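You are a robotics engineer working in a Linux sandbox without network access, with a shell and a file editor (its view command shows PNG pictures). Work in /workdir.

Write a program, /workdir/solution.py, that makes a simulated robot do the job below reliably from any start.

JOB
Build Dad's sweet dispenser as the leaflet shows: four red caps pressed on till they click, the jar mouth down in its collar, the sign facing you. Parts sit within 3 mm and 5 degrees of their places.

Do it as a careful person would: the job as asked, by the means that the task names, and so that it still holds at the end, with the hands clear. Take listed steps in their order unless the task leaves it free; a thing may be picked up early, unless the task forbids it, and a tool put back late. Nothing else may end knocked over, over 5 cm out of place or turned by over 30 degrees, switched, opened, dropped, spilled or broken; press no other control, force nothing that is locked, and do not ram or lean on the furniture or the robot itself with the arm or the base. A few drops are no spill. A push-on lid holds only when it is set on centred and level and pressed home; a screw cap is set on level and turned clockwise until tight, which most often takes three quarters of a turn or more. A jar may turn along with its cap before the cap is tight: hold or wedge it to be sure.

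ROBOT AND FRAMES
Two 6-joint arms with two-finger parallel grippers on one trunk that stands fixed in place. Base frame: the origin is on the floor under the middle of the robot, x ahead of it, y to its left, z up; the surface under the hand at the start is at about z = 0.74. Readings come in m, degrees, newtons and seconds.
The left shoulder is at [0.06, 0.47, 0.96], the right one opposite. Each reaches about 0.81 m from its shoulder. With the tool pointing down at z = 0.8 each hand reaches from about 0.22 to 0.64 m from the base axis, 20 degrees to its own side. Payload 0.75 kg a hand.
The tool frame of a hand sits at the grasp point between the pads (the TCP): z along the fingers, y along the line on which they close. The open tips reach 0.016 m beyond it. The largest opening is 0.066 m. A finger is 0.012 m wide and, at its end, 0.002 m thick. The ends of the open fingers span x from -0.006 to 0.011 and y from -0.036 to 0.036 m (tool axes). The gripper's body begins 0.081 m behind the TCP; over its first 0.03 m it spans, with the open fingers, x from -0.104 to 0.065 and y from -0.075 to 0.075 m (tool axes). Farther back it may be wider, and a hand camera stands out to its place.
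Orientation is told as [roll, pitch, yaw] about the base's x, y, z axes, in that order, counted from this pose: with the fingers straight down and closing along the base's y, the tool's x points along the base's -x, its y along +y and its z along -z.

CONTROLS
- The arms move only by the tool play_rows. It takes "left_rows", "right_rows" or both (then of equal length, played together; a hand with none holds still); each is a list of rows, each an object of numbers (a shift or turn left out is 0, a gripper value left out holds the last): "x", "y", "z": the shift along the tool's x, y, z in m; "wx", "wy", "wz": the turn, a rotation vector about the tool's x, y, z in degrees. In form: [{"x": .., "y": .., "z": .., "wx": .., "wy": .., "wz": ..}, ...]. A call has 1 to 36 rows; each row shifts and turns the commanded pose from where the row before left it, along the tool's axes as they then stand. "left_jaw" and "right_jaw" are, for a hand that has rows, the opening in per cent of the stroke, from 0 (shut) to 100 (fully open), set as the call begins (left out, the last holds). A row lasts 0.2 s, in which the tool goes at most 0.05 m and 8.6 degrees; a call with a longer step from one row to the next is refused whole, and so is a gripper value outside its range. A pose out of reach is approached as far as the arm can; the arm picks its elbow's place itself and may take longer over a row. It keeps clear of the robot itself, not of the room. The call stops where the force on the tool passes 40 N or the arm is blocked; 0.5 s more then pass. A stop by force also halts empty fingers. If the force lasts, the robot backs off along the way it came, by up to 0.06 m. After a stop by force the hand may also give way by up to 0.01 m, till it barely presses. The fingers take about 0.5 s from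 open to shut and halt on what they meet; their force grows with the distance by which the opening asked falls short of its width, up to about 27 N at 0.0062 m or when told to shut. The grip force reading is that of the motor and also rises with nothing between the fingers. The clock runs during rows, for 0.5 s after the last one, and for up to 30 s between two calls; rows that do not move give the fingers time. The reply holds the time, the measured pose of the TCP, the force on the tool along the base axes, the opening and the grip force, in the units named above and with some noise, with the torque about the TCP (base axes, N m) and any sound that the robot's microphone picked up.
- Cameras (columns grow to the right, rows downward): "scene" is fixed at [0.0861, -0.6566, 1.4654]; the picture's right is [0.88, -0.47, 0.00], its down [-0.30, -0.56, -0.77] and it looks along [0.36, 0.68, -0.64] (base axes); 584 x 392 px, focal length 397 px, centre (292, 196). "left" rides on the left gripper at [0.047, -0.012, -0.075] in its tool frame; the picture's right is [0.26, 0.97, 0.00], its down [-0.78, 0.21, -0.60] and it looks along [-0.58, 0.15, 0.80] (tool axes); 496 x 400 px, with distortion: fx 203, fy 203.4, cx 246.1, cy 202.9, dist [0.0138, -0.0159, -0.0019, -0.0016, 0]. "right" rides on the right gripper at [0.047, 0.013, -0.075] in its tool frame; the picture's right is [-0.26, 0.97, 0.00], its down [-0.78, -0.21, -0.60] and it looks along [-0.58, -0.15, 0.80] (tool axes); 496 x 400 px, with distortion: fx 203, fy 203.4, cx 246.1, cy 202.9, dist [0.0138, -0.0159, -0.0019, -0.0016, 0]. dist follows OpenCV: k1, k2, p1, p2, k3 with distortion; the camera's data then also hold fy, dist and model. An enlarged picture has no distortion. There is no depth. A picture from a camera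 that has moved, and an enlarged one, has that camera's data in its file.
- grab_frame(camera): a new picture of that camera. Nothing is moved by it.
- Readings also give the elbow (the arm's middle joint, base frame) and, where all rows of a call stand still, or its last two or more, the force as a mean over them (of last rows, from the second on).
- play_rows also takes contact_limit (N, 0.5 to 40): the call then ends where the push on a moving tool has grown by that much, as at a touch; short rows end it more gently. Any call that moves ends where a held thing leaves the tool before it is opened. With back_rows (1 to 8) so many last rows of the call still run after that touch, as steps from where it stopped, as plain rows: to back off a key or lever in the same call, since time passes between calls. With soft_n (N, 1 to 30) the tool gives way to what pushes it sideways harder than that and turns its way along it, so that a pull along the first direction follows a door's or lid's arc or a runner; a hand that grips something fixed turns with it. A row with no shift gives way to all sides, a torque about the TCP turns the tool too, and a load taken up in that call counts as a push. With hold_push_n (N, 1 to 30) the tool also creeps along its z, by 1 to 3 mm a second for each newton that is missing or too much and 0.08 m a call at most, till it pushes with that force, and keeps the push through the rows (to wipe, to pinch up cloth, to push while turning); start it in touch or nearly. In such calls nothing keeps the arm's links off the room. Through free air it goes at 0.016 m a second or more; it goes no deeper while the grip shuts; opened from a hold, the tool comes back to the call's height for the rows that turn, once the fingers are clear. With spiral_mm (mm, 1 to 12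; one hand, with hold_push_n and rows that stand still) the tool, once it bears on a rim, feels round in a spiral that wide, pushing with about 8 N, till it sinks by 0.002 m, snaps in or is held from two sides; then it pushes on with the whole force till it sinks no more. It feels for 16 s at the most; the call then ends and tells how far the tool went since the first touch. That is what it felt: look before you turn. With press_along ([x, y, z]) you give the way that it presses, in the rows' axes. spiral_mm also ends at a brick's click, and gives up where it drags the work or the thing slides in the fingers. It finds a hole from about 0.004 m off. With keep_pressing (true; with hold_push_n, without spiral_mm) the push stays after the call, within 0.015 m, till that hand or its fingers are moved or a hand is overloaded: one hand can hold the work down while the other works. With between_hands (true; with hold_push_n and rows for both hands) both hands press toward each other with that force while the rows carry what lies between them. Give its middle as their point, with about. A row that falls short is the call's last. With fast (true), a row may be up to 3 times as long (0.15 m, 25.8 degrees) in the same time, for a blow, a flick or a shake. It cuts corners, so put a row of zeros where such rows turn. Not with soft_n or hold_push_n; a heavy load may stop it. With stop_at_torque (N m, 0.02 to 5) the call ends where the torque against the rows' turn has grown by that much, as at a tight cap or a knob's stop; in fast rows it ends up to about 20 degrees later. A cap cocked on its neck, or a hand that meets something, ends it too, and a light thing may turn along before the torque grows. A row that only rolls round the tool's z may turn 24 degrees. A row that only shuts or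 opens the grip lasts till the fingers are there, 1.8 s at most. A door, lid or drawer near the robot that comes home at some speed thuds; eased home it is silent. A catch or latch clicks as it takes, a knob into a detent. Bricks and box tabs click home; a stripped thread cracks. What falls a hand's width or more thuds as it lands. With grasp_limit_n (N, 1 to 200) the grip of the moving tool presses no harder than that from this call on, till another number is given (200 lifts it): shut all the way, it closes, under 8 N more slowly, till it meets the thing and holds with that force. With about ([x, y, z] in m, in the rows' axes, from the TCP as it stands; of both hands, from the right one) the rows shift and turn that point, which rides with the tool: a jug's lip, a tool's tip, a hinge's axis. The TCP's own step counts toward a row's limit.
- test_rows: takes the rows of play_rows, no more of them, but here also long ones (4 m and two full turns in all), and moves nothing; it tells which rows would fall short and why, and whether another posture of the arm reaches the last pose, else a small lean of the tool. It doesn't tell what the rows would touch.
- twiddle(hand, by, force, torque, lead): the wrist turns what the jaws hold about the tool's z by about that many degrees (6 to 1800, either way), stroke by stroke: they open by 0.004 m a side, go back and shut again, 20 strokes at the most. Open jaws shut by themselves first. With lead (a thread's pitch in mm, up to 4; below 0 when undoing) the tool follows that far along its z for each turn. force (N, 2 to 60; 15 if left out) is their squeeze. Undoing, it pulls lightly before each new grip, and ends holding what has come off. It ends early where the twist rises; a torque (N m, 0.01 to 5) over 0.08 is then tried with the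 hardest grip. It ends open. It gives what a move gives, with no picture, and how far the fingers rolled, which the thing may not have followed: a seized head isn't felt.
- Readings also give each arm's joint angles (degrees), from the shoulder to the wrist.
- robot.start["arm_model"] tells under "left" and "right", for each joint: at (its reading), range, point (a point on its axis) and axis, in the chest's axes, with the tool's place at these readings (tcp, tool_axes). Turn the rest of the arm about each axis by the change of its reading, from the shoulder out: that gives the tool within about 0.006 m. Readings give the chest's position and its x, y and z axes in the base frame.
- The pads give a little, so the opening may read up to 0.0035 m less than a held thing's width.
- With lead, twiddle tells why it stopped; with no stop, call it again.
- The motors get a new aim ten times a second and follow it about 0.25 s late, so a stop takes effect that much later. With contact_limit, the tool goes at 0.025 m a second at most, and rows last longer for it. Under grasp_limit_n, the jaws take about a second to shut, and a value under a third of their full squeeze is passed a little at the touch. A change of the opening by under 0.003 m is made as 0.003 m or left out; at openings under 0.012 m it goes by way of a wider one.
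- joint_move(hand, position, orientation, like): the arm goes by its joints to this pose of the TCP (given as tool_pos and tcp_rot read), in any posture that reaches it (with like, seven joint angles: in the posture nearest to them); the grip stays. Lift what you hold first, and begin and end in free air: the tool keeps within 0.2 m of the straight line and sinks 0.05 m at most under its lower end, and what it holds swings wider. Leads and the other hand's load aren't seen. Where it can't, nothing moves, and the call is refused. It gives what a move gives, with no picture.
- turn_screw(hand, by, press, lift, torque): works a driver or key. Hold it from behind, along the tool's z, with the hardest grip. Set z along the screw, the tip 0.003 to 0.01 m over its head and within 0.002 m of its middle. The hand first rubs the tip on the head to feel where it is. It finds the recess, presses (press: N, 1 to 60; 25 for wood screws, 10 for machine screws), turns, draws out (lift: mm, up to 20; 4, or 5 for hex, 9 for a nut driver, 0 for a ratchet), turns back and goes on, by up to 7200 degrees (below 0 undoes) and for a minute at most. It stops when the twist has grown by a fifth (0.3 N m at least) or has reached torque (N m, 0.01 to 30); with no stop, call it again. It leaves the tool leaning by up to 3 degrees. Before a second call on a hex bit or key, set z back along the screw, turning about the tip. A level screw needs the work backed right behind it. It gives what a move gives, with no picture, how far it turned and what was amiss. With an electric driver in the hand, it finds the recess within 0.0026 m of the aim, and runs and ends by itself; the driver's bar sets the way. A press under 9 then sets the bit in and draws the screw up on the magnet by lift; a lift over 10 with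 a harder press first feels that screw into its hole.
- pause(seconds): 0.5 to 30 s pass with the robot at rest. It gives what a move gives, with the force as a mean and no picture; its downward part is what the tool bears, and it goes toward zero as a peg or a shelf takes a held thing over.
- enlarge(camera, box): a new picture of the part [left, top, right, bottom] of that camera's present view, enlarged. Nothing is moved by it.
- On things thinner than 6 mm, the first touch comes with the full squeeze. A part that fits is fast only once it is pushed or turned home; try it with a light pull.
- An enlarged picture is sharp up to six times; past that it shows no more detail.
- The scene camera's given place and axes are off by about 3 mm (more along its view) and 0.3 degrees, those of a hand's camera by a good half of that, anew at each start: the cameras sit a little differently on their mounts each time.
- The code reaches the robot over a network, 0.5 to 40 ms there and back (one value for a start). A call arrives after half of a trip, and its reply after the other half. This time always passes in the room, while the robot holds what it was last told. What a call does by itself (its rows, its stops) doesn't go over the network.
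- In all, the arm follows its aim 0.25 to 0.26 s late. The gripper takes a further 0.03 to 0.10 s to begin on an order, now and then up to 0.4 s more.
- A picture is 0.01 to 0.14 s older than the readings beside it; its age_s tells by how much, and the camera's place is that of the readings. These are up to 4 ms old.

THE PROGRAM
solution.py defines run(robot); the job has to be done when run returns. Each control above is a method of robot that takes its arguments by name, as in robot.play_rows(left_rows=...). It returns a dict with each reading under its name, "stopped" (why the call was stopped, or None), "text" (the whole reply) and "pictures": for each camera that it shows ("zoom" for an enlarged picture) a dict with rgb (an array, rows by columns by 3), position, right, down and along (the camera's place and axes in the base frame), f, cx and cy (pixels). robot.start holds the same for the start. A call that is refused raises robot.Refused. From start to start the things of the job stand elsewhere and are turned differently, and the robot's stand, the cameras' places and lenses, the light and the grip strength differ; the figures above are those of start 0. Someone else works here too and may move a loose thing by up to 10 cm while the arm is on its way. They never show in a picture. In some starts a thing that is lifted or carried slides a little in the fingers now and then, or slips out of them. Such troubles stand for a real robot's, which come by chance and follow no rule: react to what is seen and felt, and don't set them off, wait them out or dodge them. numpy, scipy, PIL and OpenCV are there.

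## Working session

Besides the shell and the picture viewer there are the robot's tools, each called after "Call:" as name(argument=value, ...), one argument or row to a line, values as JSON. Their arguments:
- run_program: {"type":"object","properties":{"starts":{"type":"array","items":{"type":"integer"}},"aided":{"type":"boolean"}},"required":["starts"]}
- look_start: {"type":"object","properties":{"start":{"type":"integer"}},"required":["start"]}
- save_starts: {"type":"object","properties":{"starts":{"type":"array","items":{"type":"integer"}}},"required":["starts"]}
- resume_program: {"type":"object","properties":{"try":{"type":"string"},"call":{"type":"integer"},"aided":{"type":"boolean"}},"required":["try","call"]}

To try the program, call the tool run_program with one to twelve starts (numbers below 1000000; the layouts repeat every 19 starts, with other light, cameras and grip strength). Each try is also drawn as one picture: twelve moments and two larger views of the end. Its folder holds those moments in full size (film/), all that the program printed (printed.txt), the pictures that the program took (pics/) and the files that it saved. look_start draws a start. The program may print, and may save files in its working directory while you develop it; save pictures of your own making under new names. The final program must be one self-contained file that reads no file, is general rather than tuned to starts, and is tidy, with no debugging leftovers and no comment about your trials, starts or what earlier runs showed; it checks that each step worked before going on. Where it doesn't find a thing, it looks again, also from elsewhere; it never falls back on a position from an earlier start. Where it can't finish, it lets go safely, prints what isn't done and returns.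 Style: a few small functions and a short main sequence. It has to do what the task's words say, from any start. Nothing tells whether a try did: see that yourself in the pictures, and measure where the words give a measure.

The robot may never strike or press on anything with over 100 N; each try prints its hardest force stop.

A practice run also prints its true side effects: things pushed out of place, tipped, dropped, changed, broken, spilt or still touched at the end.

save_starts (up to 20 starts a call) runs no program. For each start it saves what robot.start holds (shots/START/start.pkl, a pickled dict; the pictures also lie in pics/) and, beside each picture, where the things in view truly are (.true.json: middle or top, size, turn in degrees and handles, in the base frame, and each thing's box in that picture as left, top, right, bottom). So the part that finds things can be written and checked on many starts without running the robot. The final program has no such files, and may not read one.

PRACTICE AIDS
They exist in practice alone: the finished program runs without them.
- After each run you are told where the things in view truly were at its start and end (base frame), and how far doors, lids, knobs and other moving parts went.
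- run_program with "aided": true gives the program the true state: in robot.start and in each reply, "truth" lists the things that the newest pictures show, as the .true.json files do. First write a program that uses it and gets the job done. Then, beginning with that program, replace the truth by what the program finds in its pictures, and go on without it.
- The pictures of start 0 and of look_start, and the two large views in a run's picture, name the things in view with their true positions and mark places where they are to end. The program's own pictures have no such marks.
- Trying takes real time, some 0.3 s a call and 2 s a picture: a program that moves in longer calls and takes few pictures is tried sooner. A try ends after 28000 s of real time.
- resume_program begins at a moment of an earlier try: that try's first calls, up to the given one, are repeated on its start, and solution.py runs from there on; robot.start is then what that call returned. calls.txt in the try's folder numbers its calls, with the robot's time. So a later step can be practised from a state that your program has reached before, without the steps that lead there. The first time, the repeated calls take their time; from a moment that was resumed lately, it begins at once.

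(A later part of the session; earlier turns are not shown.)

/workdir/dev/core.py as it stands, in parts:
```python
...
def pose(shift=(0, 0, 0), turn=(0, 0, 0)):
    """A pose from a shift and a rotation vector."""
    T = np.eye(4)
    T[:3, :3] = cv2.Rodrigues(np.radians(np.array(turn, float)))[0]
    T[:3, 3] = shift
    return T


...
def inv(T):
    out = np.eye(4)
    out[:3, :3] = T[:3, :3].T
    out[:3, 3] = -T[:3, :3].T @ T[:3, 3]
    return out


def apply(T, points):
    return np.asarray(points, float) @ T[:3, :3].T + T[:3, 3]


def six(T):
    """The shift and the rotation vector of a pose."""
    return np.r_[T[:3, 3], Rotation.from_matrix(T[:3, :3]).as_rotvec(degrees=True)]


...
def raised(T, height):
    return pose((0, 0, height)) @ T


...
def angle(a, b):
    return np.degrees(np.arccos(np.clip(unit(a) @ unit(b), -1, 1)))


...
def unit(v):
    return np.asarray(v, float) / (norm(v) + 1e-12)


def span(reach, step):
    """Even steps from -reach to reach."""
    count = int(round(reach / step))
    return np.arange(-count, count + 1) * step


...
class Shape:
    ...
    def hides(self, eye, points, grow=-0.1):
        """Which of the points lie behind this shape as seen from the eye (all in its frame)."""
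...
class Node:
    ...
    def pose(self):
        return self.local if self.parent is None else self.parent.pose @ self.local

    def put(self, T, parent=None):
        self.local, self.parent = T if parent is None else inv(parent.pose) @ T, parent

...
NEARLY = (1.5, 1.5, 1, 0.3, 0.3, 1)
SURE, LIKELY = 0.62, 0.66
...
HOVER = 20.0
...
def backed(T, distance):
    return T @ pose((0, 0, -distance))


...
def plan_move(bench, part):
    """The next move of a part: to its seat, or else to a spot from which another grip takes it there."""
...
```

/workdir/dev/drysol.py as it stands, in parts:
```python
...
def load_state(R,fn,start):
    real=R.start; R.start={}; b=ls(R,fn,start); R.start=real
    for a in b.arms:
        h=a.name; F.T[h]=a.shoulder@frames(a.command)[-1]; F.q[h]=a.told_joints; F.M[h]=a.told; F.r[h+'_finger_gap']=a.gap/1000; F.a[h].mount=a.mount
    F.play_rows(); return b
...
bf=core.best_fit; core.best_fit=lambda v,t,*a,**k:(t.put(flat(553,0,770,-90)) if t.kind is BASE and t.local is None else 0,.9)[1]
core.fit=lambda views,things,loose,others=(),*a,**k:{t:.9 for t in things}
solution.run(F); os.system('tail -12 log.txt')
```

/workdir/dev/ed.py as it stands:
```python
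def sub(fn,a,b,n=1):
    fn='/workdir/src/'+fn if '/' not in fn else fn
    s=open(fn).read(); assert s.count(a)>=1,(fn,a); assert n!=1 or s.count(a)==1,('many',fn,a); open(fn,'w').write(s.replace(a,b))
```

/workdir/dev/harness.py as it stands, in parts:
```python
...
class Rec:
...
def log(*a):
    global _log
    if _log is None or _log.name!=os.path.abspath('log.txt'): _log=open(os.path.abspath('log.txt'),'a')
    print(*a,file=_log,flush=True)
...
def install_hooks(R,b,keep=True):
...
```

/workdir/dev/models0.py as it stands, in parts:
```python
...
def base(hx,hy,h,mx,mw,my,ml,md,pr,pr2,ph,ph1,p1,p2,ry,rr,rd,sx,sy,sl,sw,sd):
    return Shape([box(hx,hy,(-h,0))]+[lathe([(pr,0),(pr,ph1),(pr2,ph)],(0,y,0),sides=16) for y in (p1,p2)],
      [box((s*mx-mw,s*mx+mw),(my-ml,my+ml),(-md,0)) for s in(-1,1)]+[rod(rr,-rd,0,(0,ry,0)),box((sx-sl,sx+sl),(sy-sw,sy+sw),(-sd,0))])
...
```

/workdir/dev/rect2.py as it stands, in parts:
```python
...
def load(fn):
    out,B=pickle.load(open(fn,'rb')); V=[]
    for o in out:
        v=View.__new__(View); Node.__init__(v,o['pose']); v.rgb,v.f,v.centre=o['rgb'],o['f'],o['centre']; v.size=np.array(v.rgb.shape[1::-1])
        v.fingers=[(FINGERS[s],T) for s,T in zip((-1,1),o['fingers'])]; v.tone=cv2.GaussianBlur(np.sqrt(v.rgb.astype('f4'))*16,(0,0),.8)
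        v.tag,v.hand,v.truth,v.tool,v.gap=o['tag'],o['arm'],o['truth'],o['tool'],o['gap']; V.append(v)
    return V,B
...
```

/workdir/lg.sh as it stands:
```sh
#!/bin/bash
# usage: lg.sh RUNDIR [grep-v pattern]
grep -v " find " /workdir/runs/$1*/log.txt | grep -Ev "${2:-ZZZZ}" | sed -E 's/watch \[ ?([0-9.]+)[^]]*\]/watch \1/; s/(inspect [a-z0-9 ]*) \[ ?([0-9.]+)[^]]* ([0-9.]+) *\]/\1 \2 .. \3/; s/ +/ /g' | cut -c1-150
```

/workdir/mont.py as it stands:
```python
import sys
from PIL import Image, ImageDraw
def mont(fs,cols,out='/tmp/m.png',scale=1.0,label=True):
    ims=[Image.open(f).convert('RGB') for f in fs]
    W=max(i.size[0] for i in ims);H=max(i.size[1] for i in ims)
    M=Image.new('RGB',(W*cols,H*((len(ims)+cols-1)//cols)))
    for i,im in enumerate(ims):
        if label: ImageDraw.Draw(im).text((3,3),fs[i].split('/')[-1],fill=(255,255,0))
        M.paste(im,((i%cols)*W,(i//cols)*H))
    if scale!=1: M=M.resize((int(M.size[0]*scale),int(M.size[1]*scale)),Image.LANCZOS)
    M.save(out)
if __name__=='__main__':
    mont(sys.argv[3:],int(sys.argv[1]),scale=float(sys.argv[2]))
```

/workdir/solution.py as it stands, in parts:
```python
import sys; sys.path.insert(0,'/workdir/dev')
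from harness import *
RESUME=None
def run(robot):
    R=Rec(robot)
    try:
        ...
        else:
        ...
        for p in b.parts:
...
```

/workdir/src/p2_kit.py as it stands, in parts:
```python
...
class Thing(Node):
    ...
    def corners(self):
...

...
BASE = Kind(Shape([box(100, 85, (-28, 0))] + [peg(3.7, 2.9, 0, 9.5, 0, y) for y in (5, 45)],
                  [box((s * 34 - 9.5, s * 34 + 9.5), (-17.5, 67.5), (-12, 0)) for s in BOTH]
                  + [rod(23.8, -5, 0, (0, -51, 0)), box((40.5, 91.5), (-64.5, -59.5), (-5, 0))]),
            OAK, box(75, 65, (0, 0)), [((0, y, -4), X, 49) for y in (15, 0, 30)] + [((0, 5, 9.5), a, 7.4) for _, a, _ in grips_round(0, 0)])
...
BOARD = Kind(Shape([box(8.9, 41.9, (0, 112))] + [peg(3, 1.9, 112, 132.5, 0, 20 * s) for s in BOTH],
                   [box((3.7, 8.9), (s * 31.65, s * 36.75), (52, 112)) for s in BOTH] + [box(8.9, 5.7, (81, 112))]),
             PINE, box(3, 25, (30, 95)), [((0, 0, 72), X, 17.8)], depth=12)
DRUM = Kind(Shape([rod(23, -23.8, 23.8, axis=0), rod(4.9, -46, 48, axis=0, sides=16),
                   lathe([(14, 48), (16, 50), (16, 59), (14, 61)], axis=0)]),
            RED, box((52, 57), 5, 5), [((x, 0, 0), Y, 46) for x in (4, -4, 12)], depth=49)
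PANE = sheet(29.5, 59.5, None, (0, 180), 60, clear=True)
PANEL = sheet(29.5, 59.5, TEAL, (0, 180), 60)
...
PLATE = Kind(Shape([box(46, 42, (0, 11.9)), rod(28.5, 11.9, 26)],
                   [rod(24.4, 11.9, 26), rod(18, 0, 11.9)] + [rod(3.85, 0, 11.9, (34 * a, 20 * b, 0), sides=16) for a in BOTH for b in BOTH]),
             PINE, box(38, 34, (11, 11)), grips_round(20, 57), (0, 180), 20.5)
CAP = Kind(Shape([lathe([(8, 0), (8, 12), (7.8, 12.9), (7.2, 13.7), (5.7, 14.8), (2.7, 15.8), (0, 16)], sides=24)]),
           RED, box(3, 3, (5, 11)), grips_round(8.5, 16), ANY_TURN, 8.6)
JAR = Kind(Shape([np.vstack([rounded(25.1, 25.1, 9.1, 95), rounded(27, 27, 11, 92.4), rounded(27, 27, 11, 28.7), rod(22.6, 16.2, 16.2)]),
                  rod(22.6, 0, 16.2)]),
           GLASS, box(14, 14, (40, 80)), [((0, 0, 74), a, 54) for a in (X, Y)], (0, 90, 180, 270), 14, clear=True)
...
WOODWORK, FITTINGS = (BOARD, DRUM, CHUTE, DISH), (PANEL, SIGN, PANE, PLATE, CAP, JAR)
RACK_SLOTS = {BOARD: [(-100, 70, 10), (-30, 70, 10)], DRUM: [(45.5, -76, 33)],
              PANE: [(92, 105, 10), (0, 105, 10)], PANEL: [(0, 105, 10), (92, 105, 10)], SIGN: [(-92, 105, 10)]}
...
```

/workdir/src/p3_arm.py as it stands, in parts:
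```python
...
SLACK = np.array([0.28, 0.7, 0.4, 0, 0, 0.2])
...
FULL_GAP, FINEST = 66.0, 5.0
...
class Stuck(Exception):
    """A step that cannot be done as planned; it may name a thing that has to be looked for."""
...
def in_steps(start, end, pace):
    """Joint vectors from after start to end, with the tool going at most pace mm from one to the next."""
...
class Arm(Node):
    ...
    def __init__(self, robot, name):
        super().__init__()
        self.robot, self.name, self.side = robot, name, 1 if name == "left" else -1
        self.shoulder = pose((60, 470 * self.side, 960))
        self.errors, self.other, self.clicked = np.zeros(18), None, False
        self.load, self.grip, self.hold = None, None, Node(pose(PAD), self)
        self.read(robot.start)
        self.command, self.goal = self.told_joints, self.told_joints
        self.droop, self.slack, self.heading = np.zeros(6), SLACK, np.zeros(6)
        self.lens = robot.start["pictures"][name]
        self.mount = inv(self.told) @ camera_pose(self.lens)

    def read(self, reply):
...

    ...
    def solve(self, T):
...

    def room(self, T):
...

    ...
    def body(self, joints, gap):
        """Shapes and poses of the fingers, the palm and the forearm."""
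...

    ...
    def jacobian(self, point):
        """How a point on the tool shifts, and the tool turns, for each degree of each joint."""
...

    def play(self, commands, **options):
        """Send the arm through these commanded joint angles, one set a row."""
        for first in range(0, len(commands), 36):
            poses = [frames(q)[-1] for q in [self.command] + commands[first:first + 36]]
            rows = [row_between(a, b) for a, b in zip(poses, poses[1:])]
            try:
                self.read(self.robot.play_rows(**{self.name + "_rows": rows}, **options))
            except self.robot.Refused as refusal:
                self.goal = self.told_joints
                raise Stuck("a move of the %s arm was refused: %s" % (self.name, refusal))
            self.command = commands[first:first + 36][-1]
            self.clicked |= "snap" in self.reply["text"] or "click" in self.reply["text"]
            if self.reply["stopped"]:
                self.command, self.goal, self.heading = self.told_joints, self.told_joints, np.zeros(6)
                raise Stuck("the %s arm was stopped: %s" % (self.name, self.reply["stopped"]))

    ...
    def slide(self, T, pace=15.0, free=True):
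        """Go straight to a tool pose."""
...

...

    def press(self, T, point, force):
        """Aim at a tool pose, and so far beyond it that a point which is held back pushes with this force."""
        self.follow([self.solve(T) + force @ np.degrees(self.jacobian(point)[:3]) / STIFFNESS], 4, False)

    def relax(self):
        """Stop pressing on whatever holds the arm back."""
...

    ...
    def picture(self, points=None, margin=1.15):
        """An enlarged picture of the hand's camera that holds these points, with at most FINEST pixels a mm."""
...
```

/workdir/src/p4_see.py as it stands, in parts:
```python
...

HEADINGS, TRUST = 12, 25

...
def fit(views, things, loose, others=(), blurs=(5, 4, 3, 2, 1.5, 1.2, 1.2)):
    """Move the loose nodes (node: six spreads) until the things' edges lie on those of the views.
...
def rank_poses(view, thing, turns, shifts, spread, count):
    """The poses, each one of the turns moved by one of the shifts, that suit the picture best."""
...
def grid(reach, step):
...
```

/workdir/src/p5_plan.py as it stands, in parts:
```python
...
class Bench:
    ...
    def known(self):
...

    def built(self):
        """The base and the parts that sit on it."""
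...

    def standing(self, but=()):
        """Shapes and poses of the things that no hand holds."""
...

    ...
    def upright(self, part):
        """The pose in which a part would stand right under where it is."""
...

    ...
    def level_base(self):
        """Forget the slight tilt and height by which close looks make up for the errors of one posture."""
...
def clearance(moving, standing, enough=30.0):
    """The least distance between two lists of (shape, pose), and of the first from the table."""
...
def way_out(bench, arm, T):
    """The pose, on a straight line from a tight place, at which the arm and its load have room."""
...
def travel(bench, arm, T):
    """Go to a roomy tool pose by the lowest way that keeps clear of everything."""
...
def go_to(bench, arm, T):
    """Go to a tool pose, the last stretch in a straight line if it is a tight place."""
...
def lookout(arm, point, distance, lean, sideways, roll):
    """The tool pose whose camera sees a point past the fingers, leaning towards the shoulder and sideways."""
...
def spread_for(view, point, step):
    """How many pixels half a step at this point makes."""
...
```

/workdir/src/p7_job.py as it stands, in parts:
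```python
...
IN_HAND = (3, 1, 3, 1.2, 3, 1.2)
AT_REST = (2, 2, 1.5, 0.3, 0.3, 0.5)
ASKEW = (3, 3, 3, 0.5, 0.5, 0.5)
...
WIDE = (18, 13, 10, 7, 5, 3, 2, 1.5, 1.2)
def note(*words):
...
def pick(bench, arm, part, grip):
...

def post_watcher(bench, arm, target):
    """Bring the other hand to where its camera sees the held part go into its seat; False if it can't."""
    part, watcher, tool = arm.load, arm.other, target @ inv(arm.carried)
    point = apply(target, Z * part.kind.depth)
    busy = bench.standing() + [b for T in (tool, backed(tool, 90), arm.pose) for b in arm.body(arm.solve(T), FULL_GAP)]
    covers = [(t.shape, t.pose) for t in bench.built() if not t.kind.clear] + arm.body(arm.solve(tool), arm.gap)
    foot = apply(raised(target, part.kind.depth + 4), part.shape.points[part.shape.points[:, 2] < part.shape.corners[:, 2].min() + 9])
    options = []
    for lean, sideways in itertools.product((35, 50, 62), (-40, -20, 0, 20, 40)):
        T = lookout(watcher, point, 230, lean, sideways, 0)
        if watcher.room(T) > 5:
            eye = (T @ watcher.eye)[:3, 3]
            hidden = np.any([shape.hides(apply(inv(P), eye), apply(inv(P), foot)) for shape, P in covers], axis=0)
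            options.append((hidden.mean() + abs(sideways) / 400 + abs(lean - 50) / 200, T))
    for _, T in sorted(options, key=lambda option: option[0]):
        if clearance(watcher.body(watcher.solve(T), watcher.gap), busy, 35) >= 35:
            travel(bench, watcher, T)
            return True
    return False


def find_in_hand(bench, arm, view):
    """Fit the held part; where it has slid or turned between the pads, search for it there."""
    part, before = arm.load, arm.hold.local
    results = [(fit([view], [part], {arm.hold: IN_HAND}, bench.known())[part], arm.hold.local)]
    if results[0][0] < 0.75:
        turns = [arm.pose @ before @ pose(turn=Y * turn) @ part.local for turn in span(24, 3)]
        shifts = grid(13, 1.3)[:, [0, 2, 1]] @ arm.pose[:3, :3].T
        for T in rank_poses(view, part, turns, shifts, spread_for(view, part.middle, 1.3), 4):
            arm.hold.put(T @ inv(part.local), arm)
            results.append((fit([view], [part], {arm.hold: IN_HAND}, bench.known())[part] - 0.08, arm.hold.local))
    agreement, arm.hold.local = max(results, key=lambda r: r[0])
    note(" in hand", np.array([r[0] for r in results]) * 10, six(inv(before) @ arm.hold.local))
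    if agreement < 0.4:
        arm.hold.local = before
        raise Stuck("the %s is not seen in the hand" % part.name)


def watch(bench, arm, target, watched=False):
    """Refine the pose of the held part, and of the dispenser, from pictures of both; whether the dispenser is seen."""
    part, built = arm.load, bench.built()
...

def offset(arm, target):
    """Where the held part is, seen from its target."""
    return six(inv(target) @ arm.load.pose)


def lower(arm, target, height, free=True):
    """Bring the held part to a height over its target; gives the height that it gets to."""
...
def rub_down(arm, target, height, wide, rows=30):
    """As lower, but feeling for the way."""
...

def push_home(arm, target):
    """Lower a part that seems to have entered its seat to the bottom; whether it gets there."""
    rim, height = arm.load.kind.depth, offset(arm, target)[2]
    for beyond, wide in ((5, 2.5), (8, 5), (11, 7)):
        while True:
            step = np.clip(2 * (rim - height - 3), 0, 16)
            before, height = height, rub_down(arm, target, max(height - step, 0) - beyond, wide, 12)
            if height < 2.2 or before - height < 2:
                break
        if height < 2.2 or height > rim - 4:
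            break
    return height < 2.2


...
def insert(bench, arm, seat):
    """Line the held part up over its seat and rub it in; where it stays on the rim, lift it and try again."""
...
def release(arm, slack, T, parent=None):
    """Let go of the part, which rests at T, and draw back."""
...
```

```bash
cd /workdir && cat dev/truthy.py; cat dev/dry.py | head -60; python3 - <<'E'
import json
d=json.load(open('shots/0/pics/000_scene.true.json')) if 0 else None
import glob
f=glob.glob('shots/0/**/*scene*.true.json',recursive=True)[0]
d=json.load(open(f)); d=d['things'] if isinstance(d,dict) else d
for t in d[:4]: print(t)
E
```

```text
import sys; sys.path.insert(0,'/workdir/dev')
from rect2 import *
np.set_printoptions(precision=2)
K={'oak':BASE,'chute':CHUTE,'side board':BOARD,'drum':DRUM,'acrylic':PANE,'dispenser panel':PANEL,'sign':SIGN,'collared':PLATE,'cap':CAP,'jar':JAR,'dish':DISH,'woodwork':WOODWORK_TRAY,'fittings':FITTINGS_TRAY}
def true_things(truth,off=(0,0,0)):
    out=[]
    for t in truth:
        k=[k for n,k in K.items() if n in t['name']]
        if not k: continue
        c=np.array(t['centre'])*1000; T=flat(c[0],c[1],t['foot_top_z'][0]*1000,t['yaw'])
        if k[0] is BASE: T[2,3]=770
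        if k[0] is DRUM: T[2,3]=c[2]; T=T@pose((-7.5,0,0))
        th=Thing(t['name'],k[0]); th.put(pose(off)@T); out.append(th)
    return out
if __name__=='__main__':
  for s,off in((1,(4.7,-1.4,0)),(9,(2.5,0,0))):
    V,B=load(f'/workdir/runs/015_start{s}/survey.pkl'); D={}
    for v in V:
        if v.tag[:4] not in('tray','back','fron'): continue
        ts=true_things(v.truth,off); logs=np.log(cv2.GaussianBlur(v.rgb.astype('f4'),(0,0),1.5)+6)
        for t in ts:
            P=apply(inv(v.pose)@t.pose,t.kind.patches); ok=v.shows(P,[o for o in ts if o is not t and not o.kind.clear and 'tray' not in o.name])
            if ok.sum()<4: continue
            px=v.project(P[ok]).round().astype(int); l=logs[px[:,1],px[:,0]]; T0=t.pose
            a=fit([v],[t],{t:(3,3,2,.4,.4,1)},ts)[t]
            D.setdefault(t.name,[]).append(np.r_[np.median(l[:,0]-l[:,1]),np.median(l[:,2]-l[:,1]),np.median(l[:,1]),a,t.pose[:3,3]-T0[:3,3]])
    for n,d in D.items(): d=np.array(d); print(s,n[:16].ljust(16),len(d),d.mean(0),d.std(0),'%.2f'%d[:,3].min())
# crash catcher: kinematic fake robot with stored pictures
import sys,pickle; sys.path.insert(0,'/workdir/dev')
from harness import *
class Fake:
    class Refused(Exception): pass
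    def __init__(s,n):
        s.start=pickle.load(open(f'/workdir/shots/{n}/start.pkl','rb')); s.r=dict(s.start); s.calls=0
        s.a={h:Arm(s,h) for h in('left','right')}; s.T={h:a.told for h,a in s.a.items()}; s.q={h:a.told_joints for h,a in s.a.items()}; s.M=dict(s.T)
    def play_rows(s,**k):
        s.calls+=1
        for h in s.T:
            for w in k.get(h+'_rows',[]):
                assert norm([w[a] for a in'xyz'])<=.05 and norm([w['w'+a] for a in'xyz'])<=8.6
                s.T[h]=s.T[h]@pose([1000*w[a] for a in'xyz'],[w['w'+a] for a in'xyz'])
                c=joints_for(inv(s.a[h].shoulder)@s.T[h])-np.array([0,-.4,-.2,0,0,0]); s.q[h]=np.clip(s.q[h],c-SLACK,c+SLACK)
            s.M[h]=s.a[h].shoulder@frames(s.q[h])[-1]
            s.r[h+'_tool_pos']=s.M[h][:3,3]/1000; s.r[h+'_tcp_rot']=Rotation.from_matrix((s.M[h]@DOWN)[:3,:3]).as_euler('xyz',degrees=True)
            if h+'_jaw' in k: s.r[h+'_finger_gap']=k[h+'_jaw']*.00066
        s.r['stopped']=None; return dict(s.r)
    def enlarge(s,camera,box):
        C=s.M[camera]@s.a[camera].mount; p=dict(s.start['pictures'][camera]); z=496/(box[2]-box[0])
        p.update(position=C[:3,3]/1000,right=C[:3,0],down=C[:3,1],along=C[:3,2],f=203*z,cx=(p['cx']-box[0])*z,cy=(p['cy']-box[1])*z); return dict(pictures=dict(zoom=p))
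if __name__=='__main__':
    b=Bench(Fake(1)); bf=core.best_fit; core.best_fit=lambda v,t,*a,**k:(bf(v,t,*a,**k),t.put(flat(553,0,770,-90)),.9)[2]
    t=time.time(); print(calibrate(b),time.time()-t)
{'name': 'oak dispenser base', 'centre': [0.556, 0.034, 0.759], 'size': [0.2, 0.17, 0.039], 'yaw': -95.0, 'tilt': 0, 'foot_top_z': [0.74, 0.779], 'box': [280, 170, 369, 236]}
{'name': 'sweet chute', 'centre': [0.545, 0.225, 0.765], 'size': [0.048, 0.084, 0.038], 'yaw': -90.0, 'tilt': 0, 'foot_top_z': [0.746, 0.784], 'box': [271, 151, 303, 176]}
{'name': 'grooved side board', 'centre': [0.545, 0.34, 0.816], 'size': [0.018, 0.084, 0.132], 'yaw': -90.0, 'tilt': 0, 'foot_top_z': [0.75, 0.882], 'box': [257, 112, 283, 152]}
{'name': 'grooved side board', 'centre': [0.545, 0.41, 0.816], 'size': [0.018, 0.084, 0.132], 'yaw': -90.0, 'tilt': 0, 'foot_top_z': [0.75, 0.882], 'box': [247, 103, 273, 138]}
```

```bash
cd /workdir && cp -r src src_bak_032 && python3 - <<'E'
import sys,re; sys.path.insert(0,'dev')
from ed import sub
# ---- arm: creep
sub('p3_arm.py','''    def press(self, T, point, force):''','''    def creep(self, point, step, sweeps=((0, 0),) * 2):
        """Shift a point on the tool a little (x, y, a drop, a turn about z) and sweep it about, one (x, y) a row.

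        Only the wrist and the sinking shoulder move, as the other joints stick when they turn back.
        """
        J, start = self.jacobian(point)[[0, 1, 2, 5]], self.command.copy()
        start[[0, 2]] = (self.told_joints + self.droop)[[0, 2]]
        if self.heading[1] <= 0:
            start[1] = max(start[1], (self.told_joints + self.droop + 0.7 * self.slack)[1])
        end = start + np.insert(np.linalg.solve(J[:, [1, 3, 4, 5]], step), [0, 1], 0)
        path = np.linspace(start, end, len(sweeps))
        path[:, 3:] += np.array(sweeps) @ np.linalg.inv(J[[0, 1, 3], 3:])[:, :2].T
        self.play(in_steps(self.command, start, 15) + list(path) + [end] * 2)
        self.goal, self.heading = np.where(SLACK > 0, self.told_joints, end - self.droop), np.eye(6)[1]

    def press(self, T, point, force):''')
sub('p3_arm.py','self.errors, self.other, self.clicked = np.zeros(18), None, False','self.errors, self.other, self.clicked, self.watching = np.zeros(18), None, False, False')
sub('p3_arm.py','''        """Send the arm through these commanded joint angles, one set a row."""
''','''        """Send the arm through these commanded joint angles, one set a row."""
        self.watching = False
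''')
sub('p4_see.py','HEADINGS, TRUST = 12, 25','HEADINGS, TRUST = 12, 20')
s=open('src/p7_job.py').read()
a=s.index('def post_watcher'); b=s.index('def offset(')
s=s[:a]+'''def post_watcher(bench, arm, target):
    """Bring the other hand to where its camera sees the held part go into its seat, if there is such a place."""
    part, watcher, tool = arm.load, arm.other, target @ inv(arm.carried)
    points = apply(raised(target, part.kind.depth + 4), part.shape.points[part.shape.points[:, 2].argsort()[::3]])
    foot, weights = points[:len(points) // 4].mean(0), np.linspace(1, 0.2, len(points))
    ways = (tool, backed(tool, 90), raised(tool, part.kind.depth + HOVER), arm.pose)
    busy = bench.standing() + [shape for T in ways for shape in arm.body(arm.solve(T), FULL_GAP)]
    covers = [(t.shape, t.pose) for t in bench.known() if not t.kind.clear and t is not part] + arm.body(arm.solve(ways[2]), arm.gap)
    options, own_sight = [], foot - (tool @ arm.eye)[:3, 3]
    for distance, lean, sideways in itertools.product((240, 300, 380), (25, 40, 55), span(45, 15)):
        T = lookout(watcher, foot, distance, lean, sideways, 0)
        if watcher.room(T) > 5:
            eye = (T @ watcher.eye)[:3, 3]
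            hidden = np.any([shape.hides(apply(inv(P), eye), apply(inv(P), points)) for shape, P in covers], axis=0)
            crossing = np.sin(np.radians(angle(foot - eye, own_sight)))
            options.append((np.average(hidden, weights=weights) - crossing + distance / 1000, T))
    for _, T in sorted(options, key=lambda option: option[0]):
        if clearance(watcher.body(watcher.solve(T), watcher.gap), busy) >= 30:
            travel(bench, watcher, T)
            watcher.watching = True
            return


def align(bench, view, node, spreads):
    """Move a node until the dispenser lies as a view shows it; False, with nothing moved, if it is not seen."""
    results = [(SURE, node.local)]
    for blurs in (WIDE[3:], WIDE):
        if max(score for score, _ in results) < 0.85:
            node.local = results[0][1]
            results.append((fit([view], bench.built(), {node: spreads}, bench.known(), blurs), node.local))
    score, node.local = max(results, key=lambda result: result[0])
    note("  align", np.array([r[0] for r in results[1:]]) * 10, six(inv(results[0][1]) @ node.local))
    return score > SURE


def look_at_dispenser(bench, arm, points):
    """Pictures of a place on the dispenser from this hand and from its watcher, all aligned with the base."""
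    own, *others = [hand.picture(points, 1.25) for hand in (arm, arm.other) if hand is arm or hand.watching]
    if not align(bench, own, bench.base, AT_REST):
        raise Stuck("the base is not where it was", bench.base)
    return [own] + [view for view in others if align(bench, view, view, ASKEW)]


def find_in_hand(bench, arm, views):
    """Fit the held part; where it has slid or turned between the pads, search for it there."""
    part, before = arm.load, arm.hold.local
    results = [(fit(views, [part], {arm.hold: IN_HAND}, bench.known()), arm.hold.local)]
    if results[0][0] < 0.8:
        turns = [arm.pose @ before @ pose(turn=Y * turn) @ part.local for turn in span(24, 3)]
        shifts = grid(13, 1.3)[:, [0, 2, 1]] @ arm.pose[:3, :3].T
        for T in [T for view in views for T in rank_poses(view, part, turns, shifts, spread_for(view, part.middle, 1.3), 3)]:
            arm.hold.put(T @ inv(part.local), arm)
            results.append((fit(views, [part], {arm.hold: IN_HAND}, bench.known()) - 0.04, arm.hold.local))
    score, arm.hold.local = max(results, key=lambda result: result[0])
    note("  in hand", np.array([r[0] for r in results]) * 10, six(inv(before) @ arm.hold.local))
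    if score < 0.35:
        arm.hold.local = before
        raise Stuck("the %s is not seen in the hand" % part.name)


def watch(bench, arm, seat):
    """Refine the poses of the held part and of what it is to go into; gives the pose that it is to get."""
    part, before = arm.load, arm.hold.local
    around = apply(bench.base.pose @ seat, part.shape.corners + 15 * np.sign(part.shape.corners) * [1, 1, 0])
    views = look_at_dispenser(bench, arm, np.vstack([part.corners, around]))
    find_in_hand(bench, arm, views)
    loose = {arm.hold: IN_HAND, bench.base: NEARLY, **{view: NEARLY[:5] + (0.3,) for view in views[1:]}}
    score = fit(views, [part] + [t for t in bench.built() if t.kind is HOSTS.get(part.kind, BASE)], loose, bench.known())
    note(" watch", len(views), score * 10, six(inv(before) @ arm.hold.local), "at", offset(arm, bench.base.pose @ seat))
    return bench.base.pose @ seat


'''+s[b:]
a=s.index('def push_home')
s=s[:a]+'''def rise(arm, target):
    """How far the highest corner of the held part is over its place."""
    return (arm.load.corners - apply(target, arm.load.shape.corners))[:, 2].max()


def feel_in(arm, target, fast=2.0, slow=1.5, rows=24, step=0.8, deep=3.5):
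    """Let the held part down to the rim of its seat, and sweep it about there under a light touch till it sinks."""
    part, rim, k = arm.load, arm.load.kind.depth, np.arange(1, rows + 1)
    closing = unit(arm.pose[:2, 1])
    sweeps = np.outer(fast * np.sin(k * np.pi / 3), closing) + np.outer(slow * np.sin(2 * np.pi * k / rows), closing[::-1] * [-1, 1])
    aimed = offset(arm, target)[2]
    for _ in range(16):
        off = offset(arm, target)
        note("  creep %.1f" % aimed, off)
        aimed = off[2] if off[2] > rim + 1.5 else min(aimed, off[2])
        if off[2] < rim - 3 or aimed < min(off[2], rim) - deep:
            break
        drop, near = max(step, (aimed - rim - 1) / 2), aimed < rim + 2.5
        shift = -(0.6 if near else 0.9) * np.r_[(part.pose - target)[:2, 3], 0, off[5]] - [0, 0, drop, 0]
        arm.creep(apply(part.pose, Z * part.shape.corners[:, 2].min()), shift, sweeps if near else 0 * sweeps[:2])
        aimed -= drop


'''+s[a:]
open('src/p7_job.py','w').write(s)
sub('p2_kit.py','RACK_SLOTS = {','HOSTS = {DRUM: BOARD, PANE: BOARD, PANEL: BOARD, PLATE: BOARD, CAP: BOARD, JAR: PLATE}\nRACK_SLOTS = {')
E
python3 build.py
cat > dev/exp.py <<'E'
import sys; sys.path.insert(0,'/workdir/dev')
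from harness import *
import json
CFG=json.load(open('/workdir/dev/exp.json'))
def run(robot):
    R=Rec(robot)
    try:
        b=load_state(R,CFG['state'],CFG['start']); install_hooks(R,b)
        part=[p for p in b.parts if p.parent is None][0]
        while True:
            b.level_base(); move=plan_move(b,part); arm=move.arm; seat=inv(b.base.pose)@move.target
            log('plan',part.name,arm.name,move.final,move.cost)
            pick(b,arm,part,move.grip)
            if move.final: break
            go_to(b,arm,raised(move.target,HOVER)@inv(arm.carried)); find_in_hand(b,arm,[arm.picture(part.corners)])
            for h in (10,4,-3): lower(arm,move.target,h,h>0)
            release(arm,16,b.upright(part))
        rim=part.kind.depth
        travel(b,arm,way_out(b,arm,raised(b.base.pose@seat,rim+HOVER)@inv(arm.carried)))
        post_watcher(b,arm,b.base.pose@seat); log('watching',arm.other.watching,'joints',arm.joints)
        target=watch(b,arm,seat); res={}
        for n in range(CFG['reps']):
            for name,kw in CFG['ways'].items():
                lower(arm,target,rim+12); target=watch(b,arm,seat); lower(arm,target,rim+9)
                log('TRY',name)
                if kw is None:
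                    for h in (rim+7,rim+4): lower(arm,target,h)
                    rub_down(arm,target,rim-5,5.5)
                else: feel_in(arm,target,**kw)
                h0=arm.hold.local; target=watch(b,arm,seat); r=rise(arm,target)
                res.setdefault(name,[]).append('%.1f/%.0f'%(r-rim,six(inv(h0)@arm.hold.local)[4])); log('RESULT',name,'%.1f'%(r-rim))
                arm.relax(); arm.slide(raised(arm.pose,10),8,False)
        for k,v in res.items(): log('SUM',k,*v)
    except Exception: log(traceback.format_exc()); print(traceback.format_exc()[-120:])
    CUR['flush']()
E
cat > dev/exp.json <<'E'
{"state":"/workdir/runs/032_start38/state_chute.pkl","start":38,"reps":5,"ways":{"old":null,"w2":{},"w0":{"fast":0,"slow":0,"rows":3,"step":0.6},"w3":{"fast":3,"slow":2.2,"rows":30}}}
E
cp dev/exp.py solution.py; sed -i 's/core.fit=lambda views,things,loose,others=(),\*a,\*\*k:{t:.9 for t in things}/core.fit=lambda views,things,loose,others=(),*a,**k:.9/' dev/drysol.py; python3 dev/drysol.py
```

```text
1714 lines
#481   creep 10.0 [ 0.   0.  10.   0.1  0.3 -0. ]
#482   creep 9.2 [-0.   0.   9.2  0.1  0.3 -0. ]
#483   creep 8.4 [-0.   0.   8.4  0.1  0.3 -0. ]
#485   align [9.] [0. 0. 0. 0. 0. 0.]
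#485   align [9.] [0. 0. 0. 0. 0. 0.]
#485   in hand [9.] [0. 0. 0. 0. 0. 0.]
#485  watch 2 9.0 [0. 0. 0. 0. 0. 0.] at [-0.   0.   8.4  0.1  0.3 -0. ]
RESULT w3 -3.5
SUM old -5.0/0 -5.0/0 -5.0/0 -5.0/0 -5.0/0
SUM w2 -3.5/0 -3.5/0 -3.5/0 -3.5/0 -3.5/0
SUM w0 -3.3/0 -3.3/0 -3.3/0 -3.3/0 -3.3/0
SUM w3 -3.5/0 -3.5/0 -3.5/0 -3.5/0 -3.5/0
```

Call:
resume_program(
  try="032_start38",
  call=120,
)

```text
start 38: the program ran to its end; ended at 876 s after 331 calls; force stops 0; side effects: cd cheek1 is still touched; picture: runs/033_start38/film.png
truly, at the start (base frame, m): oak dispenser base middle [0.556, 0.034, 0.759], turned -95.0 degrees; sweet chute middle [0.545, 0.225, 0.765], turned -90.0 degrees; grooved side board middle [0.545, 0.34, 0.816], turned -90.0 degrees; grooved side board middle [0.545, 0.41, 0.816], turned -90.0 degrees; dosing drum middle [0.399, 0.258, 0.773], turned -90.0 degrees; dispenser panel middle [0.57, -0.27, 0.78], turned -91.0 degrees; acrylic pane middle [0.567, -0.362, 0.78], turned -91.0 degrees; collared top plate middle [0.385, -0.237, 0.759], turned -4.0 degrees; upturned glass jar middle [0.375, -0.371, 0.793], turned 89.0 degrees; sweet dish middle [0.382, 0.488, 0.749], turned -94.0 degrees; chalkboard sign middle [0.572, -0.178, 0.773], turned -91.0 degrees; dowel cap middle [0.502, -0.16, 0.754], turned -91.0 degrees; dowel cap middle [0.457, -0.304, 0.754], turned 67.0 degrees; dowel cap middle [0.501, -0.22, 0.754], turned -91.0 degrees; dowel cap middle [0.476, -0.351, 0.754], turned 119.0 degrees; woodwork tray middle [0.475, 0.31, 0.759], turned -90.0 degrees
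truly, at the end (base frame, m): oak dispenser base middle [0.39, 0.011, 0.759], turned -91.0 degrees; sweet chute middle [0.415, 0.011, 0.789], turned -90.0 degrees; grooved side board middle [0.545, 0.34, 0.816], turned -90.0 degrees; grooved side board middle [0.414, -0.023, 0.845], turned 90.0 degrees; dosing drum middle [0.399, 0.258, 0.773], turned -90.0 degrees; dispenser panel middle [0.57, -0.27, 0.78], turned -91.0 degrees; acrylic pane middle [0.567, -0.362, 0.78], turned -91.0 degrees; collared top plate middle [0.385, -0.237, 0.759], turned -4.0 degrees; upturned glass jar middle [0.375, -0.371, 0.793], turned 89.0 degrees; sweet dish middle [0.382, 0.488, 0.749], turned -94.0 degrees; chalkboard sign middle [0.572, -0.178, 0.773], turned -91.0 degrees; dowel cap middle [0.502, -0.16, 0.754], turned -91.0 degrees; dowel cap middle [0.457, -0.304, 0.754], turned 67.0 degrees; dowel cap middle [0.501, -0.22, 0.754], turned -91.0 degrees; dowel cap middle [0.476, -0.351, 0.754], turned 119.0 degrees; woodwork tray middle [0.475, 0.31, 0.759], turned -90.0 degrees
```

```bash
cd /workdir; grep -E "SUM|plan|watching|Error|Stuck" runs/033_start38/log.txt; ./lg.sh 033_start38 | sed -n 1,75p
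```

```text
plan right side board left False 6.669393431823105
plan right side board right True 2.6442033528302624
watching True joints [  60.4   33.9   75.8  -31.2   58.4 -106.1]
SUM old 0.2/2 -3.3/-0 -1.1/-1 0.2/-4 0.2/-1
SUM w2 -0.6/-0 6.0/-0 -3.6/0 -4.9/1 -3.1/-0
SUM w0 -1.5/-0 -6.0/-1 -3.2/-0 -3.6/-0 -2.8/-0
SUM w3 -2.9/0 -2.7/1 -3.3/1 -3.7/1 -2.8/-0
plan right side board left False 6.669393431823105
#126 grasp right side board [ 0.2 -1.2 -0.2 -0. -0.1 -0.1]
#127 gap 17.6 17.8 [ 0.3 0.4 -0.2]
#131 in hand [7.3 8.8 8.8 8.9] [-0.4 -0.9 5.8 -0. -0.3 0.2]
#132 lower 10.0 [ 0.3 -1.5 10.5 -0.4 0.1 0. ]
#133 lower 4.0 [ 0.8 0.4 5.9 -0.1 -0.2 -0.1]
#134 lower -3.0 [-0.3 1.6 1. 0.4 -0.2 0.1]
plan right side board right True 2.6442033528302624
#146 grasp right side board [ 1.2 0.7 0.2 0.3 0.2 -0. ]
#147 gap 17.3 17.8 [-1.9 0.3 0.2]
watching True joints [ 60.4 33.9 75.8 -31.2 58.4 -106.1]
#153 align [9.4] [-1.5 0.2 0.6 -0. 0. -0. ]
#153 align [9.8] [ 1.1 -0. -0.2 0.1 -0.2 0.2]
#153 in hand [9.5] [-1.4 -0.4 -0.8 0.1 -0.4 -0.1]
#153 watch 2 9.6 [-1.1 -0.4 -0.6 0.1 0.1 0. ] at [-18.2 2.3 66.2 -0.1 -0. -0.1]
#154 lower 24.0 [-0.3 0.2 23.3 -0. 0.1 -0.2]
#156 align [9.7] [ 0. -0.2 0. -0.1 0. -0. ]
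#156 align [9.7] [ 1.5 0.1 -0.4 0.2 -0.2 -0.1]
#156 in hand [9.5] [-0.2 0.1 -0.2 -0.1 -0.3 -0.1]
#156 watch 2 9.6 [-0. 0. -0.1 0. -0.1 -0.1] at [-0.3 -0.9 23.4 -0.2 0.1 -0.1]
#157 lower 21.0 [-0.4 0.4 21.9 0. 0.1 -0. ]
TRY old
#158 lower 19.0 [-0. 1.7 18.1 0.2 0.1 0.2]
#159 lower 16.0 [-2.4 -0.5 15.4 0.2 0.4 0.1]
#160 rub 7.0 [ 0.4 -0.8 9.9 -0.7 0.2 0.4]
#162 align [9.7] [-0.1 -0. 0.6 -0.1 -0.2 -0. ]
#162 align [9.8] [ 0.9 0.5 -2.1 0. -0.2 -0.1]
#162 in hand [9.6] [-0.2 -0.1 -0.4 -0.5 2. -0.3]
#162 watch 2 9.8 [-0. -0.1 -0. -0.6 2.3 -0.4] at [-0.4 -5. 9.8 -3.2 0.8 0.4]
RESULT old 0.2
#165 lower 24.0 [ 0.5 -1.5 22.9 -0.3 -0.1 0.4]
#167 align [9.6] [-0.3 -0. -0. -0. -0.1 -0. ]
#167 align [9.8] [ 1.4 0. -2.5 -0. -0.3 -0.1]
#167 in hand [9.5] [-0.2 0. -0.6 0. -0.3 0. ]
#167 watch 2 9.7 [ 0. 0. -0.1 0. 0. -0. ] at [ 0.3 -2.6 23.4 -0.5 -0.1 0.3]
#168 lower 21.0 [ 1. -1.1 25.2 -0.2 -0.1 -0.1]
TRY w2
#168 creep 25.2 [ 1. -1.1 25.2 -0.2 -0.1 -0.1]
#169 creep 19.1 [-0.3 0. 20.3 0.1 0.2 -0.2]
#170 creep 16.6 [ 0.3 0.2 15.7 0.2 0.2 -0.2]
#171 creep 14.3 [ 0.3 1.4 13.6 0.5 0.4 -0. ]
#172 creep 12.8 [-0.1 0.2 12.9 0.3 0.6 0.1]
#173 creep 12.0 [-0. 0.2 12.7 0.3 0.6 0.1]
#174 creep 11.2 [ 0.6 0.6 11.7 0.4 0.5 -0.2]
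#175 creep 10.4 [ 0.7 -0.1 11.4 0.2 0.5 0.1]
#176 creep 9.6 [-0.4 0.6 11.4 0.3 0.8 0. ]
#177 creep 8.8 [ 0.7 -0.5 11.6 0.1 0.6 -0.1]
#178 creep 8.0 [ 0.3 0.9 11. 0.3 0.7 0.2]
#179 creep 7.2 [ 0.4 -0. 10.9 0. 0.7 -0. ]
#181 align [9.6] [-0.1 0.4 0.2 -0.1 -0.1 -0.1]
#181 align [9.9] [ 1.7 0.2 -2.4 -0.1 -0.3 -0.1]
#181 in hand [9.5] [-0.2 -0. -0.5 0.2 -0.5 -0.1]
#181 watch 2 9.7 [-0. -0. -0.1 0.2 -0.3 -0.1] at [ 0.4 -0.9 11.2 0.2 0.7 0.2]
RESULT w2 -0.6
#184 lower 24.0 [ 0.9 3. 29.7 0.2 -0.1 -0.1]
#186 align [9.7] [-0.1 -0.1 0.4 -0. -0. -0.1]
#186 align [9.8] [ 1.3 -0. -2.5 -0.1 -0.3 -0.1]
#186 in hand [9.5] [-0.2 0. -0.7 0. -0.4 0. ]
#186 watch 2 9.7 [ 0.1 0. 0. -0. 0.1 0. ] at [ 1.1 1.3 30. -0.1 0.1 -0.2]
#187 lower 21.0 [ 0.8 0.7 27.5 -0.1 -0.6 -0.3]
TRY w0
#187 creep 27.5 [ 0.8 0.7 27.5 -0.1 -0.6 -0.3]
#188 creep 20.2 [-0.5 -0.4 19.6 -0.3 0.1 -0.1]
#189 creep 16.3 [ 0.3 -0.1 17.2 -0.1 -0. 0. ]
#190 creep 15.1 [ 0.7 0.3 16.2 -0.1 -0. 0. ]
#191 creep 14.6 [-0.1 0.4 14.1 -0.1 0.2 0.1]
#192 creep 13.5 [-0.1 0.4 13.2 -0.1 0.3 0.1]
#193 creep 12.6 [-0.2 0.6 12.9 -0.1 0.3 0.2]
#194 creep 12.0 [-0.9 0.4 10.5 -0.2 0.6 0.1]
#195 creep 9.9 [-0.4 0.5 10.4 -0.2 0.4 -0.1]
#196 creep 9.3 [-0.5 0.5 10.3 -0.3 0.5 -0.1]
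#197 creep 8.7 [-0.4 0.5 10.3 -0.3 0.5 -0.1]
#198 creep 8.1 [-0.4 0.5 10.1 -0.4 0.6 0.1]
#199 creep 7.5 [-0.2 0.4 10. -0.5 0.6 0.2]
#200 creep 6.9 [-0.2 0.5 9.9 -0.6 0.7 0.2]
```

```bash
cd /workdir && ./lg.sh 033_start38 'align|in hand|lower' | sed -n 36,330p | awk '/TRY/{printf "\n%s: ",$2} /creep/{gsub(/[\[\]]/," "); if($3<13.5) printf "(%s|%s %s %s) ",$3,$4,$5,$6} /watch/{gsub(/[\[\]]/," "); w=$0; sub(/.* at /,"",w)} /RESULT/{printf " => %s : %s", w,$3}' | cut -c1-330; python3 mont.py 2 0.8 runs/033_start38/v/{180,181}.jpg
```

```text
(12.6|-0.2 0.6 12.9) (12.0|-0.9 0.4 10.5) (9.9|-0.4 0.5 10.4) (9.3|-0.5 0.5 10.3) (8.7|-0.4 0.5 10.3) (8.1|-0.4 0.5 10.1) (7.5|-0.2 0.4 10.) (6.9|-0.2 0.5 9.9) (6.3|-0.1 0.5 9.8)  =>  -0.3 -0.4 9.8 -0.7 0.9 0.1  : -1.5
w3: (11.8|0.7 0.2 11.3) (10.5|-0.5 1.2 9.8) (9.0|-1.4 2.3 8.6)  =>  -0.7 0.3 8.7 -0.6 0.1 0.2  : -2.9
old:  =>  -0.6 -0.2 8.4 -0.3 0.8 0.   : -3.3
w2: (12.8|1.2 0. 13.3) (12.0|0.6 0.7 12.6) (11.2|1.4 -1. 13.9) (13.1|1.7 -1.5 16.)  =>   0.6 -2.9 16.7 1.4 2. -0.2  : 6.0
w0: (11.3|-2.8 1.3 11.6) (10.7|-2.7 0.9 11.5) (10.1|-2.3 0.9 11.4) (9.5|-0.1 -0.9 10.) (8.9|-0.3 -0.3 5.6)  =>  -0.4 0.5 5.9 0.1 0.2 -0.   : -6.0
w3: (11.7|-1. 1.9 10.9) (10.1|-1.3 1.9 8.7)  =>  -0.2 -0.1 8.5 -1. -0.5 0.2  : -2.7
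old:  =>  -0.3 -0.3 10.5 0.4 1.1 -0.2  : -1.1
w2: (13.0|0.9 0.7 12.3) (11.5|-0.4 0.1 10.4) (9.6|-1.3 1.4 10.1) (8.8|-1.5 1.3 9.4) (8.0|-1.2 1.5 7.8)  =>  -0.6 0.4 8. -0.5 0.2 0.1  : -3.6
w0: (11.9|0.3 -0.2 11.9) (11.3|0. 0.8 11.5) (10.7|0.1 0.9 11.3) (10.1|-0.3 1.5 9.9) (9.3|-0.1 1.1 10.) (8.7|0.1 0.8 8.7)  =>  -0.3 -0.2 8.5 -0.3 0.7 0.2  : -3.2
w3: (12.8|-1.7 1.8 11.8) (11.0|-0.2 1.4 10.5) (9.7|-1.4 2.3 8.2)  =>  -0.7 0.4 8.2 -0.7 0.3 0.2  : -3.3
old:  =>  -0.8 5.3 9.6 3.4 0.6 0.2  : 0.2
w2: (11.1|-1.3 2.5 10.7) (9.9|-1.2 1.9 9.2) (8.4|-2. 2.5 6.5)  =>  -0.4 0.3 6.6 -0.5 -0.9 0.2  : -4.9
w0: (13.4|-0.1 1. 13.8) (13.2|-1.2 1.6 12.) (11.4|-1.7 1.5 10.7) (10.1|-1.2 0.8 10.4) (9.5|-0.7 0.5 10.4) (8.9|-0.8 0.7 9.6) (8.3|-0.4 0.9 7.8)  =>  -0.5 0.2 8.1 -0.2 -0.3 -0.   : -3.6
w3: (12.4|-1.7 2.5 9.7) (8.9|-2. 2.9 7.6)  =>  -0.5 0.1 7.3 -1.3 -0.5 0.3  : -3.7
old:  =>  -3.9 -2.4 11.7 -0.4 1.6 -0.5  : 0.2
w2: (12.6|-0.1 1.5 11.1) (10.3|0.3 0.4 11.3) (9.5|-0.1 1.3 10.7) (8.7|-0.3 1.4 10.2) (7.9|-0.6 1.2 8.7)  =>  -0.3 0.2 8.7 -0.4 0.1 0.3  : -3.1
w0: (11.4|-1.3 0.5 11.7) (10.8|-1.1 0.8 10.5) (9.9|-0.7 0.4 10.1) (9.3|-0.6 1. 8.4)  =>  -0.7 0.2 8.7 -0.5 0.6 0.2  : -2.8
w3: (12.8|-1.3 1.9 10.5) (9.7|-0.8 0.6 8.7)  =>  -0.7 -0.2 9. 0.1 0.6 0.4  : -2.8
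```

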